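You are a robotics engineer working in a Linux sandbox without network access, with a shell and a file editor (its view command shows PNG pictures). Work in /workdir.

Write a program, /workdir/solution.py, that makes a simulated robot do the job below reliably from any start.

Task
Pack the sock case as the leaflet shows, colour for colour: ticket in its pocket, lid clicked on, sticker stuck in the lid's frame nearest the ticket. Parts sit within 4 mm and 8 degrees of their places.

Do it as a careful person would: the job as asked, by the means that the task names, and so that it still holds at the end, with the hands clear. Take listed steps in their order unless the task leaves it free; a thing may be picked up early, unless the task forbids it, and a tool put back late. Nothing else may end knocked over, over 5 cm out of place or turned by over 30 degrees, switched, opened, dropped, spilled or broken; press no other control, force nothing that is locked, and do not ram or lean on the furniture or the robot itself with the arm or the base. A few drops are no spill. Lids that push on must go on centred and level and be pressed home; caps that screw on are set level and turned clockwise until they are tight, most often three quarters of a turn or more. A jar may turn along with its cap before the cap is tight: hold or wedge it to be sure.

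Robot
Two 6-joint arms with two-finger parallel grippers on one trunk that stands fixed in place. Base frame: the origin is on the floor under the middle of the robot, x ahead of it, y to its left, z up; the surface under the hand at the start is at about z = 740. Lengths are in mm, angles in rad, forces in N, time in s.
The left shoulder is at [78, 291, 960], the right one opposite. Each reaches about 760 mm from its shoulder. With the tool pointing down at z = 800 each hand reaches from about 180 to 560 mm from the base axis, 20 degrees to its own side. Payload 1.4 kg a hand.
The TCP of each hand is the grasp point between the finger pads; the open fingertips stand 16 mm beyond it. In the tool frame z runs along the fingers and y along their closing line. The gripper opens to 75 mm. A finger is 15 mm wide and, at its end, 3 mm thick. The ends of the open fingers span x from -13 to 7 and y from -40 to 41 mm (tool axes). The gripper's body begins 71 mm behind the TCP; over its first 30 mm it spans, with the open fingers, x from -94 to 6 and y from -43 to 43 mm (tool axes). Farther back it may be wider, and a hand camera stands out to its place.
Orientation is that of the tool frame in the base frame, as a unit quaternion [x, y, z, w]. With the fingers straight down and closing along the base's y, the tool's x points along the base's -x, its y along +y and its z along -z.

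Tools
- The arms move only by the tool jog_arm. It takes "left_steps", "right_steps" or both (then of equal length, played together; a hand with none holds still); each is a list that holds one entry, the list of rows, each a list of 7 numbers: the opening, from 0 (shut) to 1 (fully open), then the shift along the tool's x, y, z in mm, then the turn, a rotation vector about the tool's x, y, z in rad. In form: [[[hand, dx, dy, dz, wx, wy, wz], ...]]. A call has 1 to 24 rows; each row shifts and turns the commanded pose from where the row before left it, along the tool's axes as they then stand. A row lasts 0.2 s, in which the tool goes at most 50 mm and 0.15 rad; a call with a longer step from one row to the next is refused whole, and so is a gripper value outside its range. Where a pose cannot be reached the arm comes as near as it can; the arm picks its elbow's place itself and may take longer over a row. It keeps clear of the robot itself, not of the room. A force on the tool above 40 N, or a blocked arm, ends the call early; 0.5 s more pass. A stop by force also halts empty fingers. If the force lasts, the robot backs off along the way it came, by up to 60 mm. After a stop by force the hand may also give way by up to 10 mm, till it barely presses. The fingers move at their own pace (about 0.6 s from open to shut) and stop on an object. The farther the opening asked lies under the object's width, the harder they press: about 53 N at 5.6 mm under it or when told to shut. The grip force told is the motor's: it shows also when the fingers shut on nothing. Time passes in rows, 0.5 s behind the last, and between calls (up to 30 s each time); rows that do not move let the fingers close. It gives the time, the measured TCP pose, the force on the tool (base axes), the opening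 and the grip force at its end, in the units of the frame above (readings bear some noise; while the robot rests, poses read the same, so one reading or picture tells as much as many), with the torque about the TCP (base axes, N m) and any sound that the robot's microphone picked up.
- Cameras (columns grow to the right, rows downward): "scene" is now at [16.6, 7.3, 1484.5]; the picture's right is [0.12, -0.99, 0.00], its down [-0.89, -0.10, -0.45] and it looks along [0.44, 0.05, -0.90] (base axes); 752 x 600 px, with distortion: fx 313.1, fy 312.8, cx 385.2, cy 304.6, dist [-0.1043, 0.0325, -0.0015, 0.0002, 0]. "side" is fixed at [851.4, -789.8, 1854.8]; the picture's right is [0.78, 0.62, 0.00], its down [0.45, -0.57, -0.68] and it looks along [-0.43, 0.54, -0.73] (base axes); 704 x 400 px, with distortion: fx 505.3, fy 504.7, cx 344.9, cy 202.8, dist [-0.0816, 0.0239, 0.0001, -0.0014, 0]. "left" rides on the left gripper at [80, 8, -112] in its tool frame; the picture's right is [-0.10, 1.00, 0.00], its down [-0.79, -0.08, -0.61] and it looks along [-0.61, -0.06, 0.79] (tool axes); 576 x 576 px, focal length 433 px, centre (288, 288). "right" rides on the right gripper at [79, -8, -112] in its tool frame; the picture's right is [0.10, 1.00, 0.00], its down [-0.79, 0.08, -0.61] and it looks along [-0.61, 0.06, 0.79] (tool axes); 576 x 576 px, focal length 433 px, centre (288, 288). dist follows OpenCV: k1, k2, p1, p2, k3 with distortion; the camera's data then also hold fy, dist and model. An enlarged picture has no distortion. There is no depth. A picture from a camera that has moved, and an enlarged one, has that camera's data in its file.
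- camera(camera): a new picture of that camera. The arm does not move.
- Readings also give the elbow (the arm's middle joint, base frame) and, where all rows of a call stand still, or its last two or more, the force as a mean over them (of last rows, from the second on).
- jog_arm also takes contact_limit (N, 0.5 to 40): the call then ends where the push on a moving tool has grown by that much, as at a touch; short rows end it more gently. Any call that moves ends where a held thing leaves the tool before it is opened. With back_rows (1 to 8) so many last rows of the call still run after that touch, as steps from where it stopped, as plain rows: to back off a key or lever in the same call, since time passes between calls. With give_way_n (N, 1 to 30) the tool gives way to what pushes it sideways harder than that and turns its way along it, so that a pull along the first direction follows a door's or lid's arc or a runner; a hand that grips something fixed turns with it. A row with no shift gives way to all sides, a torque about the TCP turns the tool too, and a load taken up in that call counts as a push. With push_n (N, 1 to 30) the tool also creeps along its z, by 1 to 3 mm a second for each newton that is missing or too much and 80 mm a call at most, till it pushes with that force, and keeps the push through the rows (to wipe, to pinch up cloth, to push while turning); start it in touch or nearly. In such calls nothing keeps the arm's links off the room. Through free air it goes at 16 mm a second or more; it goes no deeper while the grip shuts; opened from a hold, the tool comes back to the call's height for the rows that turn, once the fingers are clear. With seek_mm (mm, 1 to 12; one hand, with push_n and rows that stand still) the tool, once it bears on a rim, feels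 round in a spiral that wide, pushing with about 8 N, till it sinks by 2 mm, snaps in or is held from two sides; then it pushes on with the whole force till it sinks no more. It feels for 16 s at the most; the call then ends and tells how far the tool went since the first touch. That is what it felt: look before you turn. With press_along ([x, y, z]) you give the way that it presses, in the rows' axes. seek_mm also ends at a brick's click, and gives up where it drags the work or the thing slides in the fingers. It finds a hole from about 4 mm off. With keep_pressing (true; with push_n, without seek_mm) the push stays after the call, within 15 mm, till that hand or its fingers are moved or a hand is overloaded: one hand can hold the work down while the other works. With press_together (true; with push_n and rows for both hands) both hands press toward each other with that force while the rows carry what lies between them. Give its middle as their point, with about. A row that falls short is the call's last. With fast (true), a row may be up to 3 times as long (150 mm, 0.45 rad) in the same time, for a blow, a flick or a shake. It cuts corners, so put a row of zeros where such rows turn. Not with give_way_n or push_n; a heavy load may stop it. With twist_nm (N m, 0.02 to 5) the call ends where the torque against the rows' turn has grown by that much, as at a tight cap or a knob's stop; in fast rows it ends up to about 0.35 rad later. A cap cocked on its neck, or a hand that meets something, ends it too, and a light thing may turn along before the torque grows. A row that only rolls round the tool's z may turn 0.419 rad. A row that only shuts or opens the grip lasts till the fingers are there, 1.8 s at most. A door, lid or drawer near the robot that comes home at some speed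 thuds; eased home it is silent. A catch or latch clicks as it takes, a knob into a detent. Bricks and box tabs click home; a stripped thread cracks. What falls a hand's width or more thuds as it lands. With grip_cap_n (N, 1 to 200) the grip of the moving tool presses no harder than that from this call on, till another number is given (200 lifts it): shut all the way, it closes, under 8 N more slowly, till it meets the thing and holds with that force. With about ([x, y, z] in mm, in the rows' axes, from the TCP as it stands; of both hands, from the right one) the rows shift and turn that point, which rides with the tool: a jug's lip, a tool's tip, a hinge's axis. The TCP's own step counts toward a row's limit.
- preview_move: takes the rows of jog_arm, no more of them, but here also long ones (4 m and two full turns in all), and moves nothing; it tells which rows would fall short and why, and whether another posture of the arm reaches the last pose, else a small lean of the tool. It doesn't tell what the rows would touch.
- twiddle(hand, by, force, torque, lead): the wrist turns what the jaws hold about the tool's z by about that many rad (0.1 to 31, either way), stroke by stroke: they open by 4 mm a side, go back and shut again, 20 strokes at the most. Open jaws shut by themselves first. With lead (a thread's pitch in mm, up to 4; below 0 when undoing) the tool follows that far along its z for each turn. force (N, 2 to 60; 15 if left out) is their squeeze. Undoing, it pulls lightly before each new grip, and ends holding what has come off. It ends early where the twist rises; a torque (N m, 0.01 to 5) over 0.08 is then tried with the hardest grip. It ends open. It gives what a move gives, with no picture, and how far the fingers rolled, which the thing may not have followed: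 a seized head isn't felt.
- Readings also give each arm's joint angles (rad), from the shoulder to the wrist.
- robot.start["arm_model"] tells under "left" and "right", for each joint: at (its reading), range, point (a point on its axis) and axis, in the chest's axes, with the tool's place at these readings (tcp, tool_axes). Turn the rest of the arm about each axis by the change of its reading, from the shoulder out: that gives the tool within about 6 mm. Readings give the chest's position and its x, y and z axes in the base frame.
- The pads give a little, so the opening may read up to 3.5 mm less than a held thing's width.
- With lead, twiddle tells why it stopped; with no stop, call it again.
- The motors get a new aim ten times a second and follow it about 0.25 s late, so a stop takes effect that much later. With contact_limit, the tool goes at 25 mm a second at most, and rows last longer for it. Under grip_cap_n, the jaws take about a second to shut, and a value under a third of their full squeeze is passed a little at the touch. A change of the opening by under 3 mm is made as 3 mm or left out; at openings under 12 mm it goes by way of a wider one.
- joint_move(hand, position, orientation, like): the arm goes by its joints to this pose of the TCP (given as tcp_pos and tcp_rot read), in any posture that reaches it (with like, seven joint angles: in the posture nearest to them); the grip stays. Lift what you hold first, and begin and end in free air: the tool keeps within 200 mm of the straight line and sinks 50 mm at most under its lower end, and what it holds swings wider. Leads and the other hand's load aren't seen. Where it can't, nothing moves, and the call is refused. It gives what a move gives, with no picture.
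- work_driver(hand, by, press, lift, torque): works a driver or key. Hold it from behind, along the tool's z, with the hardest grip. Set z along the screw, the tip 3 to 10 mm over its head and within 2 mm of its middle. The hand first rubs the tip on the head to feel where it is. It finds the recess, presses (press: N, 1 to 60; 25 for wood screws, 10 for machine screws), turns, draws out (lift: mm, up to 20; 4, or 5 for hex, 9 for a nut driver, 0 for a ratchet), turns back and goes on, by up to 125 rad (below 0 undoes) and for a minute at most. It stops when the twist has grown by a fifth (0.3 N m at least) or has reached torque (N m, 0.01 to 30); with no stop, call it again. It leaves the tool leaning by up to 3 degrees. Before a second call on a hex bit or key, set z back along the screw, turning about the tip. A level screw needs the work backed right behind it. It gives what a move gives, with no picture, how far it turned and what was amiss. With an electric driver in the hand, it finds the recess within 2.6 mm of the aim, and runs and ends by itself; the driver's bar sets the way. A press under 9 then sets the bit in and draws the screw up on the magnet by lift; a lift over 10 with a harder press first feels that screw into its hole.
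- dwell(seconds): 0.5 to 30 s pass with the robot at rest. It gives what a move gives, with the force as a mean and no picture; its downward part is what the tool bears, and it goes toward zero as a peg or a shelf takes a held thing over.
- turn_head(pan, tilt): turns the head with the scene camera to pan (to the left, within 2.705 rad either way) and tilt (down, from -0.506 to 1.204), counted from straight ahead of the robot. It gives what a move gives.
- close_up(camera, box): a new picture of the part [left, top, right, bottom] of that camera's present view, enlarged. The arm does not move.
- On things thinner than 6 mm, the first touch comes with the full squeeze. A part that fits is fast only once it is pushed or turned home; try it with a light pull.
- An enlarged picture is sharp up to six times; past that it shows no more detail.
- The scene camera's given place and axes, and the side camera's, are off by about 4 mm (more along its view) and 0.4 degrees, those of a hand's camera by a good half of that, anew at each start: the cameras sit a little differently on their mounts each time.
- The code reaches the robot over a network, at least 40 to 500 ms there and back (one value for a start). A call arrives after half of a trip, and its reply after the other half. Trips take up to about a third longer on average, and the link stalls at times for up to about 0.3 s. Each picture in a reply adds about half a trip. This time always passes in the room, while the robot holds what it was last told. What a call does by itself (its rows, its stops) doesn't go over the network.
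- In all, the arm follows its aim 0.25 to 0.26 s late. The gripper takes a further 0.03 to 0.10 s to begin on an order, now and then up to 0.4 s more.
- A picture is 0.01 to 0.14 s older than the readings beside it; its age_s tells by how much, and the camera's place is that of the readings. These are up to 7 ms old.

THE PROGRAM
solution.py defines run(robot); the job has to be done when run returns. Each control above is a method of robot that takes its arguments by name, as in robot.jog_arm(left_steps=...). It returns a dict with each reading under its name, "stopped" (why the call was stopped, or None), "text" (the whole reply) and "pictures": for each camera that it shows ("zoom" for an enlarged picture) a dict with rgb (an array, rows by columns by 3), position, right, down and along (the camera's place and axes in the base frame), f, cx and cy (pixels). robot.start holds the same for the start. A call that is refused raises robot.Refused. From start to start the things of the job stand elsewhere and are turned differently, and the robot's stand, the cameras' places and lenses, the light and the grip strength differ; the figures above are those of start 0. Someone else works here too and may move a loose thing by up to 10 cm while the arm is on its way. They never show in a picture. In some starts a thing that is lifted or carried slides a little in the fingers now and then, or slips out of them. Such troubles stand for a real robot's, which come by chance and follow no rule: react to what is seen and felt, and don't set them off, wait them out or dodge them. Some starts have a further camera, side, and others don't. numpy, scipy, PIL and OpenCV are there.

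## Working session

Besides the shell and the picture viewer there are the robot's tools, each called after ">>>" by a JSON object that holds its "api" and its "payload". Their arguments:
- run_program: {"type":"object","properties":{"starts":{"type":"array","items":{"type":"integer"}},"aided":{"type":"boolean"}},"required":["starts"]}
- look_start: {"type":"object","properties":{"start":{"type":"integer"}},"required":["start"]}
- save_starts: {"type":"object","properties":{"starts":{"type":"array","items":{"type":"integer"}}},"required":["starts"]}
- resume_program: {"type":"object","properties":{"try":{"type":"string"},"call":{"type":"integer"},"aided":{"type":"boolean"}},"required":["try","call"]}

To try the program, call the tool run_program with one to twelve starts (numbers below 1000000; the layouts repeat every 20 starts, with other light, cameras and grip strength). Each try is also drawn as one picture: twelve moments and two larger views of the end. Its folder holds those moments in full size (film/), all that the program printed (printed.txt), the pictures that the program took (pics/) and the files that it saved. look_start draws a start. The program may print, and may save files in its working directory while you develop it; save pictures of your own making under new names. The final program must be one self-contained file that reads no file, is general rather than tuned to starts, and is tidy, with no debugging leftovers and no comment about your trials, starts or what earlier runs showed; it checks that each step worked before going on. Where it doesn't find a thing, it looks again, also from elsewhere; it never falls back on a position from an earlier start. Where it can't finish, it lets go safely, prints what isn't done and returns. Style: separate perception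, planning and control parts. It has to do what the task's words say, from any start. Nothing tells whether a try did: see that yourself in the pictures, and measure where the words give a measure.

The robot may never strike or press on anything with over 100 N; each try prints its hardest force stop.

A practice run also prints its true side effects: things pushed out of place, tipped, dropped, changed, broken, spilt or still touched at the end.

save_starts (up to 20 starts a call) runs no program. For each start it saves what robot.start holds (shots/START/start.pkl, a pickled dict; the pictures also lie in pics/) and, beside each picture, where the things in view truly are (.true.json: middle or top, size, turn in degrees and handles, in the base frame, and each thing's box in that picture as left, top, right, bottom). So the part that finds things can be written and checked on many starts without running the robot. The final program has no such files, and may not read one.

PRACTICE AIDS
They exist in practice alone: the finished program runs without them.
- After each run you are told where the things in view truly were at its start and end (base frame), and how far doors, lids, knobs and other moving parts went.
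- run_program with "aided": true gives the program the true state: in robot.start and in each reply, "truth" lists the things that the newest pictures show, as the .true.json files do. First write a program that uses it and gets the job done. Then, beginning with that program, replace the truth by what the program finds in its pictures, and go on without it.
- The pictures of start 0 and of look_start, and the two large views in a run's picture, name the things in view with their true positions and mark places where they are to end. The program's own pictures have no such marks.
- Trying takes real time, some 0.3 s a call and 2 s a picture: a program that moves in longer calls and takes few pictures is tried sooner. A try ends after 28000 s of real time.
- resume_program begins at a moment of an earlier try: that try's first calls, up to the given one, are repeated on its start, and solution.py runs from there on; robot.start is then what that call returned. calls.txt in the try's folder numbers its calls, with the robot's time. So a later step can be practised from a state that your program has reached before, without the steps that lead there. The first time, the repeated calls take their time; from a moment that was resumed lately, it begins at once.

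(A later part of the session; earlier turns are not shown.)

```bash
cd /workdir; wc -l src/*; cat src/n_lid.py
```

```text
   101 src/a_geometry.py
    71 src/b_kinematics.py
   270 src/c_view.py
   191 src/d_shapes.py
   222 src/e_rolls.py
    57 src/f_calibration.py
   259 src/g_planning.py
   322 src/h_control.py
   301 src/j_bench.py
   171 src/k_job.py
   255 src/l_cards.py
   218 src/m_rolls.py
   277 src/n_lid.py
    69 src/o_run.py
  2784 total
class LidStep:
    """The lid goes over the nearest corner of the case first, then down level, and is pressed home.

    If it has come down wrongly it is laid aside, and the steps in contents are gone over again.
    """

    name = "the lid clicked on"

    def __init__(self, bench, contents):
        self.bench, self.contents = bench, contents
        self.home, self.clicks = None, 0
        self.upset = self.clicked = False

    def take(self):
        bench = self.bench
        self.home = bench.lid if self.home is None else self.home
        bench.find_case()
        bench.find_lid()
        if self.on_case():
            return None
        if bench.lid[2, 3] > MAT + 6:
            self.lay_aside(self.grasp(self.home))
        if self.upset:
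            if not all(perform(bench, step) for step in self.contents):
                raise Trouble("what is in the case isn't in order")
            self.upset = False
            bench.find_lid()
        return self.grasp(bench.case @ shift(z=LID_SEAT))

    def grasp(self, target):
        bench = self.bench
        target = turned_like(target, bench.lid)
        move, lean = None, 0.0
        for angle in np.arange(0, 25, 6) * DEG:
            other = plan_lid(bench.arms, bench.lid, target, bench.obstacles(), angle)
            if move is None or move.merit < 0.25 and other.merit > move.merit + 0.1:
                move, lean = other, angle
        arm, tip = feasible(move, "lid").arm, tipping(bench.lid, lean)
        print("  lean", lean / DEG)  #D
        grasp = inverse(bench.lid @ tip) @ move.pick
        arm.grip(HANDLE_GAP)
        arm.travel(raised(move.pick, 55), TRAVEL_HEIGHT)
        lid = bench.sight_lid(arm) @ tip
        hand = close_on(arm, lid @ grasp, lid, HANDLE_WIDTHS, "lid's handle", within=(1, 2, 1.2, 0.8, 0.8, 0.8))
        return Load(arm, pinched(hand, lid, grasp), inverse(bench.case) @ target, HANDLE_WIDTHS)

    def lay_aside(self, load):
        arm, place = load.arm, turned_like(self.home, load.pose)
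        self.upset = True
        arm.carry(raised(load.hand(place), 25), raised(load.hand(place), CASE_RIM + 40)[2, 3])
        arm.move(raised(load.hand(place), -3), step=4, free=False)
        arm.relax()
        arm.grip(HANDLE_GAP)
        self.bench.lid = place
        arm.move(raised(arm.pose, 35), step=10, free=False)

    def put(self, load):
        try:
            if not any(self.fit_on(load, out, push) for out, push in ((4.5, 5), (5.5, 2.5), (4, 3.5), (6, 6))):
                raise Trouble("the lid rests on the case's rim")
        except Trouble:
            if load.kept():
                self.lay_aside(load)
            raise
        self.press_home(load)

    def aim(self, load, case, out, height, rise):
        """The hand with the lid's leading corner that far out and over the rim, its neighbours higher by rise."""
        signs = np.sign(apply(inverse(case), load.arm.kinematics.base)) * (1, 1, 0)
        corner = pose(p=signs * (*CASE_OUTER, 0) + Z * LID_SEAT)
        tilt = rise / 2 * np.array([-signs[1] / CASE_OUTER[1], signs[0] / CASE_OUTER[0], 0])
        return load.hand(case @ pose(p=out * signs + Z * (CASE_RIM - LID_SEAT + height)) @ corner
                         @ turn(tilt) @ inverse(corner) @ load.place)

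    def sight_case(self, load):
        """The case's pose by the hand's reckoning; the head's camera, which shows the lid over it, has a say."""
        bench, view = self.bench, load.arm.look()
        load.check(view, LID, "lid", (2, 0.5, 1.5, 0.6, 1.5, 0.6))
        case = bench.sight_case(load.arm, view, least=0)
        lid = bench.case @ inverse(case) @ load.pose
        fit = locate(bench.scene.look(lid, LID_HALF), LID, lid, spread(4, 4, 4, 1, 1, 0.7), draws=4000)
        off = (fit.T - lid)[:3, 3] * (1, 1, 0) * (fit.share > 0.4)
        print("   head", round(fit.share, 2), xyt(inverse(lid) @ fit.T))  #D
        return pose(p=-off * max(0.0, 1 - 1.5 / (np.linalg.norm(off) + 1e-6))) @ case

    def fit_on(self, load, out, push):
        """Hooks the leading corner over the rim and lowers the rest; False if the lid stays on the rim."""
        arm, centre = load.arm, load.held[:3, 3]
        over = self.aim(load, self.bench.case, 0, 32, 0)
        arm.carry(over, over[2, 3] + 8)
        case = self.sight_case(load)
        self.clicks = arm.clicks

        def aim(*where):
            return self.aim(load, case, *where)

        def corners():
            print("   lid at", xyt(inverse(case) @ load.pose @ inverse(load.place) @ shift(z=LID_SEAT)) - (0, 0, LID_SEAT, 0, 0, 0), arm.force)  #D
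            return apply(inverse(case @ load.place) @ load.pose, lattice((-90, 90), (-120, 120), (0,)))[:, 2]

        arm.move(aim(out, 4, 11), step=5)
        arm.settle(aim(out, 4, 11), (0.8, 0.8, 1.2, 0.4, 0.4, 0.25), centre, case)
        arm.move(aim(out, -8, 11), step=3, free=False)
        arm.settle(aim(out, -8, 11), (1.2, 1.2, 1.2, 0.5, 0.5, 0.3), centre, case, 3)
        corners()  #D
        arm.move(aim(1.5, -13, 11), aim(-push, -16, 11), step=2.5, free=False)
        if corners().min() > CASE_RIM - LID_SEAT - 3:
            return False
        arm.move(aim(1 - push, -15, 0), step=2, free=False)
        for wiggle in (0, 1, 1.8):
            arm.move(*[aim(-3, -15, 0) @ load.held @ level(*wiggle * np.array(way)) @ inverse(load.held)
                       for way in ((3, 0, 0, DEG), (0, 3, 0, -DEG), (-3, 0, 0, DEG), (0, -3, 0, -DEG)) if wiggle],
                     aim(-1.5, -14, 0), step=2, free=False)
            if corners().max() < 10 or arm.clicks > self.clicks:
                return True
        return False

    def press_home(self, load):
        arm = load.arm
        try:
            arm.press(35 if arm.clicks == self.clicks else 12, load.held[:3, 3])
        finally:
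            self.clicked = arm.clicks > self.clicks
            print("   snap", self.clicked, arm.force)  #D
            self.bench.lid = self.bench.case @ load.place
            arm.grip(HANDLE_GAP)
        arm.move(raised(arm.pose, 35), step=10, free=False)

    def on_case(self):
        off = inverse(self.bench.case) @ self.bench.lid
        print("  lid", xyt(off))  #D
        return self.clicked and np.linalg.norm(off[:3, 3] - Z * LID_SEAT) < 9

    def done(self):
        self.bench.find_case()
        self.bench.find_lid()
        return self.on_case()


class StickerStep:
    """The sticker is peeled off its block by its free end, laid far end first, and pressed."""

    name = "the sticker stuck in its frame"
    PEEL_TILT, LAY_TILT, FREE = 60 * DEG, 30 * DEG, 55.0
    DROOP = level(-1.6, 2.8, 0, -2 * DEG)  # what the head's camera makes of the far end's hanging down

    def __init__(self, bench):
        self.bench = bench
        self.laid = self.pressed = False

    def frame(self, lid):
        """The lid's frame that is nearest the ticket, in the case's sense."""
        return turned_like(lid, self.bench.case) @ shift(-FRAME_X, 0, LID_TOP)

    def take(self):
        bench, arm = self.bench, self.bench.left
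        if self.laid:
            if not self.pressed:
                self.press()
            return None
        bench.find_lid()
        bench.find_block()
        source = locate(bench.shown, STICKER, bench.block @ STICKER_ON_BLOCK, spread(4, 4, yaw=3)).T
        print("  sticker", xyt(inverse(bench.block) @ source))  #D

        def hand(y, z, gap):
            return scooping(source, self.PEEL_TILT, y, z, gap)

        arm.grip(STICKER_GAP)
        arm.travel(hand(48, 22, STICKER_GAP), TRAVEL_HEIGHT + 30)
        source = bench.sight(arm, arm.look(), STICKER, source, spread(2, 2, 1, yaw=1), "sticker", 0.5).T
        arm.move(hand(44, 8, STICKER_GAP), hand(31, -14, STICKER_GAP), step=5)
        arm.settle(hand(28, -14, STICKER_GAP), (1.2, 1.2, 1.5, 1.5, 1.5, 1.5))
        arm.move(hand(27, -4, 42), hand(22, 2, 30), step=4, gap=30, free=False, grip_cap_n=20)
        arm.move(hand(15, 7, 0), step=4, gap=0, free=False)
        arm.grip(0, 20)
        print("   gap", arm.gap, xyt(inverse(hand(15, 7, 0)) @ arm.pose))  #D
        arm.move(hand(4, 25, 0), hand(-6, 44, 0), hand(0, 75, 0), step=4, free=False)
        return Load(arm, inverse(scooping(np.eye(4), 0, self.FREE - STICKER_HALF[1], 0, 0)), None, PAPER_WIDTHS)

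    def aim(self, load, frame, height, free=None):
        """The hand with the sticker tipped up about its far end, or with only a free length off the lid."""
        far, lying = shift(y=-STICKER_HALF[1]), 0 if free is None else self.FREE - free
        return load.hand(frame @ shift(0, lying, height) @ far @ turn(X * self.LAY_TILT)
                         @ shift(y=-lying) @ inverse(far))

    def error(self, load, frame, shape, T):
        """How the sticker, expected at T, lies off in the frame's plane, as the head's camera shows it.

        frame and T are poses by the hand's reckoning.
        """
        bench = self.bench
        shown = self.frame(bench.lid)
        view, true = bench.scene.look(shown @ shift(z=-10), (60, 80), 60), shown @ inverse(frame)
        cover_gripper(view, true @ load.arm.pose, 0)
        fit = locate(view, shape, true @ T, spread(3, 3, yaw=2.5, axes=shown), draws=2000)
        print("   sticker off", round(fit.share, 2), fit.count, xyt(inverse(shown) @ fit.T @ inverse(true @ T) @ shown), xyt(inverse(frame) @ T))  #D
        dump("stheld", view, (shape, fit.T))  #D
        if fit.share < 0.4 * bench.strictness:
            load.unseen += 1
            raise Trouble("the sticker isn't seen in the hand")
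        return inverse(shown) @ fit.T @ inverse(true @ T) @ shown

    def put(self, load):
        bench, arm = self.bench, load.arm
        arm.travel(self.aim(load, self.frame(bench.lid), 25), TRAVEL_HEIGHT)
        frame = target = self.frame(bench.sight_lid(arm, 0.4))
        tip = apply(load.held, (0, -STICKER_HALF[1], 0))
        arm.move(self.aim(load, frame, 6), step=4)
        target = frame @ inverse(self.error(load, frame, STICKER, load.pose)) @ self.DROOP
        for attempt in range(4):
            arm.settle(self.aim(load, target, 6), (0.7, 0.7, 1.2, 1, 1, 0.7), tip, tries=6)
            arm.move(self.aim(load, target, -1), self.aim(load, target, 0, 20), step=2.5, free=False)
            print("   lying", xyt(inverse(target) @ arm.pose @ inverse(self.aim(load, target, 0, 20)) @ target))  #D
            off = self.error(load, frame, STICKER_END, frame)
            if attempt == 3 or np.linalg.norm(off[:2, 3]) < 2.0 and abs(heading(off)) < 3.5 * DEG:
                break
            arm.move(self.aim(load, target, 0), self.aim(load, target, 14), step=3, free=False)
            target = target @ inverse(off)
            arm.move(self.aim(load, target, 6), step=3, free=False)
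        self.let_go(arm, frame)
        self.press()

    def let_go(self, arm, frame):
        """The other hand holds the far end down, so that the glue comes off the finger and not off the lid."""
        bench = self.bench
        spot = apply(self.frame(bench.lid), (0, -24, 0))
        move = feasible(plan_press([bench.right], spot, spot, bench.obstacles() + hand_obstacles(arm.pose)),
                        "fingertips onto the sticker")
        helper = move.arm
        helper.grip(0)
        helper.travel(raised(move.pick, 40), TRAVEL_HEIGHT)
        helper.move(raised(move.pick, 12), step=6)
        helper.settle(raised(move.pick, 12), (2, 2, 2, 3, 3, 3), tries=4)
        helper.move(raised(move.pick, -15), step=3, free=False)
        print("   holding", xyt(inverse(move.pick) @ helper.pose)[:3], helper.force)  #D
        bench.scene.look(self.frame(bench.lid), (120, 200), 150)  #D
        arm.grip(14)
        self.laid = True
        arm.move(frame @ shift(0, 28, 4) @ inverse(frame) @ arm.pose, step=3, free=False)
        clear = frame @ shift(y=30) @ inverse(frame) @ arm.pose
        arm.move(arm.highest(clear, clear[2, 3] + 50), free=False)
        helper.move(raised(move.pick, 40), step=8, free=False)
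        helper.grip(CARD_GAP)
        bench.stand_back(); self.done()  #D

    def press(self):
        """Presses the sticker down with the shut fingertips, from its far end to its near one."""
        bench = self.bench
        bench.stand_back()
        frame = self.frame(bench.lid)
        spots = apply(frame, [(9 * (-1) ** k, y, 0) for k, y in enumerate(np.linspace(-30, 30, 9))])
        move = feasible(plan_press(bench.arms, spots[0], spots[-1], bench.obstacles()), "fingertips onto the sticker")
        arm = move.arm
        arm.grip(0)
        arm.travel(raised(move.pick, 40), TRAVEL_HEIGHT)
        seen = bench.sight_lid(arm, 0.3) @ inverse(bench.lid)
        for spot in spots:
            hand = seen @ pose(p=spot - spots[0]) @ move.pick
            arm.move(raised(hand, 9), step=8, free=False)
            arm.move(raised(hand, -13), step=4, free=False)
            print("   pressed", xyt(inverse(hand) @ arm.pose)[:3], arm.force)  #D
            arm.move(raised(hand, 12), step=8, free=False)
        arm.move(raised(arm.pose, 30), free=False)
        self.pressed = True
        arm.grip(CARD_GAP)

    def done(self):
        bench = self.bench
        bench.find_lid()
        frame = self.frame(bench.lid)
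        fit = locate(bench.shown, STUCK_STICKER, frame, spread(4, 4, yaw=4))
        off = inverse(frame) @ fit.T
        print("  sticker", round(fit.share, 2), xyt(off))  #D
        dump("stuck", bench.shown, (STUCK_STICKER, fit.T))  #D
        return (self.pressed and fit.share > 0.4 and np.linalg.norm(off[:2, 3]) < 4
                and abs(heading(off)) < 8 * DEG)
```

```bash
cd /workdir; cat src/l_cards.py
```

```text
class CardStep:
    """A card goes from the rack into a narrow place, its near corner first."""

    WIDTHS = DIVIDER_WIDTHS
    seat_doubt, tolerance = (1, 1, 3, 1.5, 0.5, 0.5), 12.0

    def __init__(self, bench, card, places, mouth, play):
        self.bench, self.card, self.places, self.mouth, self.play = bench, card, places, mouth, play
        self.name = f"the {card.name} in its place"
        self.released = False
        self.amiss = None

    def take(self):
        bench, card = self.bench, self.card
        if self.released and self.done():
            return None
        bench.find_case()
        if self.amiss is None:
            bench.find_rack()
        source = bench.rack @ card.in_rack if self.amiss is None else bench.case @ self.amiss
        move = feasible(plan_card(bench.arms, card, source, [bench.case @ T for T in self.places],
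                                  bench.obstacles()), card.name)
        arm, grasp = move.arm, inverse(source) @ move.pick
        arm.grip(CARD_GAP)
        arm.travel(raised(move.pick, 50), TRAVEL_HEIGHT)
        source = self.sight(arm, arm.look())
        tc("source", source)  #D
        hand = close_on(arm, source @ grasp, source, self.WIDTHS, card.name)
        bench.racked = [other for other in bench.racked if other is not card]
        self.released = False
        load = Load(arm, pinched(hand, source, grasp), inverse(bench.case) @ move.place @ inverse(grasp),
                    self.WIDTHS)
        arm.move(raised(arm.pose, 35), step=8, free=False)
        tc("lifted", load.pose, arm)  #D
        return load

    def sight(self, arm, view):
        """The card's pose, in the rack or where it stands amiss, as a hand's camera shows it."""
        bench, card = self.bench, self.card
        if self.amiss is None:
            shape, T = card.racked, bench.sight_rack(arm, view) @ card.in_rack
        else:
            shape, T = card.top, bench.sight_case(arm, view, least=0.45) @ self.amiss
        root = spread(1, 1, 0.5, 0.3, 0.5, 0.4, T) * (1 if self.amiss is None else 2)
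        fit = locate(view, shape, T, root, draws=1500, first=8)
        print("   racked", round(fit.share, 2), fit.count, xyt(inverse(T) @ fit.T))  #D
        dump("racked", view, (shape, fit.T))  #D
        if fit.share < 0.33 * bench.strictness:
            raise Trouble(f"the {card.name} isn't seen where it should stand")
        return fit.T

    def corner(self, load):
        """The card's near lower corner."""
        return shift(y=np.sign(inverse(load.held)[1, 3]) * self.card.length / 2)

    def aim(self, load, case, gap, height, tilt=0.0, side=0.0, swing=0.0):
        """The hand's pose with the card's near lower corner that far from its end of the place.

        The far end is higher by tilt and to the side by swing.
        """
        corner, length = self.corner(load), self.card.length
        end = np.sign(corner[1, 3])
        return load.hand(case @ load.place @ shift(side, end * (self.play - gap), height) @ corner
                         @ turn(end * np.array([-tilt, 0, swing]) / length) @ inverse(corner))

    def where(self, load, case):
        """The gap and the height of the card's near lower corner."""
        corner = self.corner(load)
        _, along, height = (inverse(case @ load.place @ corner) @ load.pose @ corner)[:3, 3]
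        print("   at", np.round([_, self.play - along * np.sign(corner[1, 3]), height], 1), xyt(inverse(case @ load.place) @ load.pose)[3:], load.arm.force)  #D
        return self.play - along * np.sign(corner[1, 3]), height

    def sight_case(self, load, view, doubt=1.0):
        return self.bench.sight_case(load.arm, view, [apply(load.pose, self.card.corners())], doubt=doubt)

    def steady(self, load, case, T, within, tries=8):
        return load.arm.settle(T, within, (load.held @ self.corner(load))[:3, 3], case @ load.place, tries)

    def seat(self, load, case, gap):
        """Pushes the card home and lets go, unless it is held up."""
        arm = load.arm
        arm.move(self.aim(load, case, gap, -7), step=5, free=False)
        if self.where(load, case)[1] > 10:
            return False
        tc("seated", load.pose, arm)  #D
        arm.relax()
        arm.grip(CARD_GAP)
        self.released = True
        arm.move(raised(arm.pose, 30), step=10, free=False)
        return True

    def tipped(self, seat):
        """Poses, with their doubt, in which a card may stand askew."""
        return []

    def done(self):
        """Looks whether the card is down; if it stands amiss, notes how."""
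        bench, card = self.bench, self.card
        if not self.released:
            return False
        bench.find_case()
        seat = bench.case @ self.places[0]
        guesses = [(seat, spread(*self.seat_doubt, seat))] + self.tipped(seat)
        fits = [locate(bench.shown, card.top, T, root, draws=2500, first=8) for T, root in guesses]
        fit = max(fits, key=lambda fit: fit.score)
        off = np.linalg.norm(apply(inverse(seat) @ fit.T, card.corners()) - card.corners(), axis=1).max()
        print("  seated", round(fit.share, 2), xyt(inverse(seat) @ fit.T), round(off, 1), [round(f.score) for f in fits])  #D
        dump("seated", bench.shown, (card.top, fit.T))  #D
        if fit.share < 0.35 * bench.strictness:
            raise Trouble(f"the {card.name} isn't seen in the case")
        self.amiss = inverse(bench.case) @ fit.T if off > self.tolerance else None
        return self.amiss is None


class DividerStep(CardStep):
    """The near corner goes under the rim and up to the wall; then the far end clears its wall."""

    TILT = 22.0

    def __init__(self, bench, card, place, gate):
        self.between_guides = abs(place[0, 0]) > 0.5
        span = CASE_INNER[1] if self.between_guides else CASE_INNER[0]
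        super().__init__(bench, card, either_way(place), CASE_RIM - CASE_FLOOR, span - card.length / 2)
        self.gate = gate
        if self.between_guides:
            self.seat_doubt, self.tolerance = (2.5, 1, 0.3, 0.1, 0.5, 1), 4.2

    def tipped(self, seat):
        """A divider that covers the rim at one end stands on the floor with the other."""
        half, guesses = self.card.length / 2, []
        for end in (-1, 1):
            if card_on_rim(self.bench.shown, seat @ shift(0, -end * (half + self.play + 1.4), self.mouth)):
                foot = seat @ shift(y=end * (half - 10))
                T = foot @ turn(-X * end * np.arcsin(self.mouth / (2 * half - 10))) @ shift(y=-end * half)
                guesses.append((T, carry((T - foot)[:3, 3]) @ spread(4, 8, 0.3, 0.6, 1, 1.5, seat)))
        return guesses

    def heights(self, load, case):
        """How high over the floor the near and the far lower corner are."""
        self.where(load, case)  #D
        corner = self.corner(load)[:3, 3]
        return apply(inverse(case @ load.place) @ load.pose, [corner, -corner])[:, 2]

    def look(self, load):
        """Looks how the card now lies in the hand, and returns the case's pose."""
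        view = load.arm.look()
        load.check_pivot(view, self.card.top)
        return self.sight_case(load, view, 2.0)

    def put(self, load):
        bench, arm = self.bench, load.arm
        arm.travel(self.aim(load, bench.case, 4, self.mouth + 16, self.TILT), TRAVEL_HEIGHT + 15)
        view = arm.look()
        load.check(view, self.card.held, self.card.name, (2, 0.5, 1.2, 0.5, 0.9, 0.12), 0.3)
        case = self.sight_case(load, view)
        tc("hover", load.pose, arm, case)  #D
        for gap, push, depth in ((4.5, 4, 7), (8, 6, 5), (11, 8, 9)):
            self.enter(load, case, gap, push, depth)
            case = self.look(load)
            if self.heights(load, case).max() < self.mouth - 2 and self.lower(load, case):
                return
            arm.move(self.aim(load, case, 1, self.mouth + 2, self.TILT), step=4, free=False)
            case = self.look(load)
        raise Trouble(f"the {self.card.name} doesn't go down")

    def enter(self, load, case, gap, push, depth):
        """Pushes the near corner against its wall and, still pushing, takes the far end under the rim."""
        arm, mouth = load.arm, self.mouth
        over, inside = (self.aim(load, case, gap, height, self.TILT) for height in (mouth + 5, mouth - depth))
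        arm.move(over, step=5, free=False)
        self.steady(load, case, over, (0.8, 1, 1.5, 0.7, 0.7, 0.3))
        arm.move(inside, step=4, free=False)
        self.steady(load, case, inside, (1, 2, 3, 1.5, 1.5, 0.4), 3)
        self.where(load, case)  #D
        arm.move(self.aim(load, case, -push, mouth - depth, self.TILT), step=3, free=False)
        self.where(load, case)  #D
        ends = np.full(2, mouth - 9.0)
        for _ in range(3):
            arm.move(self.aim(load, case, 0.5 - push, ends[0], ends[1] - ends[0]), step=3, free=False)
            high = self.heights(load, case) - (mouth - 9)
            if high.max() < 4:
                break
            ends -= 0.7 * high

    def lower(self, load, case):
        """Sweeps the card sideways till both ends have found their slots, and seats it."""
        arm, gate = load.arm, self.gate
        gap = min(self.where(load, case)[0], 1.5) + 0.4 * (not self.between_guides)
        for sweep, start in ((1.5, 0), (3.0, 7), (4.5, 0)):
            level_over = self.aim(load, case, gap, gate - start)
            arm.move(level_over, step=4, free=False)
            if not start:
                self.steady(load, case, level_over, (0.7, 3, 5, 1, 1, 0.25), 5)
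            arm.move(*[self.aim(load, case, gap - 0.7, gate - max(4 + 2 * k, start),
                                **{"swing": 1.5 * side} if self.between_guides else {"side": side})
                       for k, side in enumerate(sweep * np.array([0, 1, -1, 1, -1, 0]))], step=2, free=False)
            case = self.look(load)
            near, far = self.heights(load, case)
            if far > self.mouth - 4:
                return False
            if near < gate - 7 and far < gate - 3 and self.seat(load, case, gap):
                return True
        return False


class TicketStep(CardStep):
    """The ticket is measured in the hand over the bare mat, where it shows best.

    It is aimed at the front of its slot, since a hand that comes down strays outward.
    """

    TILT, WIDTHS = 12.0, PAPER_WIDTHS
    tolerance = 6.5

    def __init__(self, bench):
        super().__init__(bench, TICKET, [POCKET], POCKET_TOP - POCKET[2, 3], SLOT_HALF - TICKET.length / 2)

    def put(self, load):
        bench, arm, mouth = self.bench, load.arm, self.mouth
        over = self.aim(load, bench.case, 7, mouth + 18, self.TILT)
        beside = bench.case @ shift(-32, 70 * np.sign(arm.kinematics.base[1]), 25) @ inverse(bench.case)
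        arm.travel(beside @ over, TRAVEL_HEIGHT + 15)
        load.check(arm.look(), TICKET.held, "ticket", (1.5, 0.4, 1.2, 0.6, 1, 0.5), 0.35)
        tc("beside", load.pose, arm)  #D
        arm.move(raised(over, 25), over, step=10)
        case = self.sight_case(load, arm.look())
        tc("hover", load.pose, arm, case)  #D

        def aim(*where, **options):
            return self.aim(load, case, *where, **options)

        middle = -0.8
        for _ in range(4):
            arm.move(aim(7, mouth + 5, self.TILT, side=middle), step=4, free=False)
            self.steady(load, case, aim(7, mouth + 5, self.TILT, side=middle), (0.8, 1.5, 1.5, 1, 1, 0.6), 4)
            case = self.sight_case(load, arm.look())
            self.steady(load, case, aim(7, mouth + 5, self.TILT, side=middle), (0.5, 1.5, 1.5, 1, 1, 0.6))
            arm.move(*[aim(7, mouth + 1 - 1.7 * k, self.TILT, side=middle + side)
                       for k, side in enumerate((0, 0, -1, 1, -1, 0.5))], step=2, free=False)
            self.where(load, case)  #D
            arm.move(aim(-2.5, mouth - 8, self.TILT), aim(-2, mouth - 9), aim(-1, mouth - 15), step=3, free=False)
            gap, height = self.where(load, case)
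            aside = (inverse(self.sight_case(load, arm.look()) @ load.place) @ load.pose)[0, 3]
            print("   aside", round(aside, 1))  #D
            if height < mouth - 7 and abs(aside) < 3.2 and self.seat(load, case, gap + 0.5):
                bench.ticket_in = True
                return
            middle = np.clip(middle - 0.6 * aside, -3, 2.5)
        raise Trouble("the ticket doesn't go into its pocket")

    def tipped(self, seat):
        """The ticket may stand on the mat before its pocket."""
        return [(seat @ shift(POCKET_FRONT - 1 - POCKET[0, 3], 0, -CASE_FLOOR), spread(1.5, 2, 0.5, 1, 3, 2, seat))]
```

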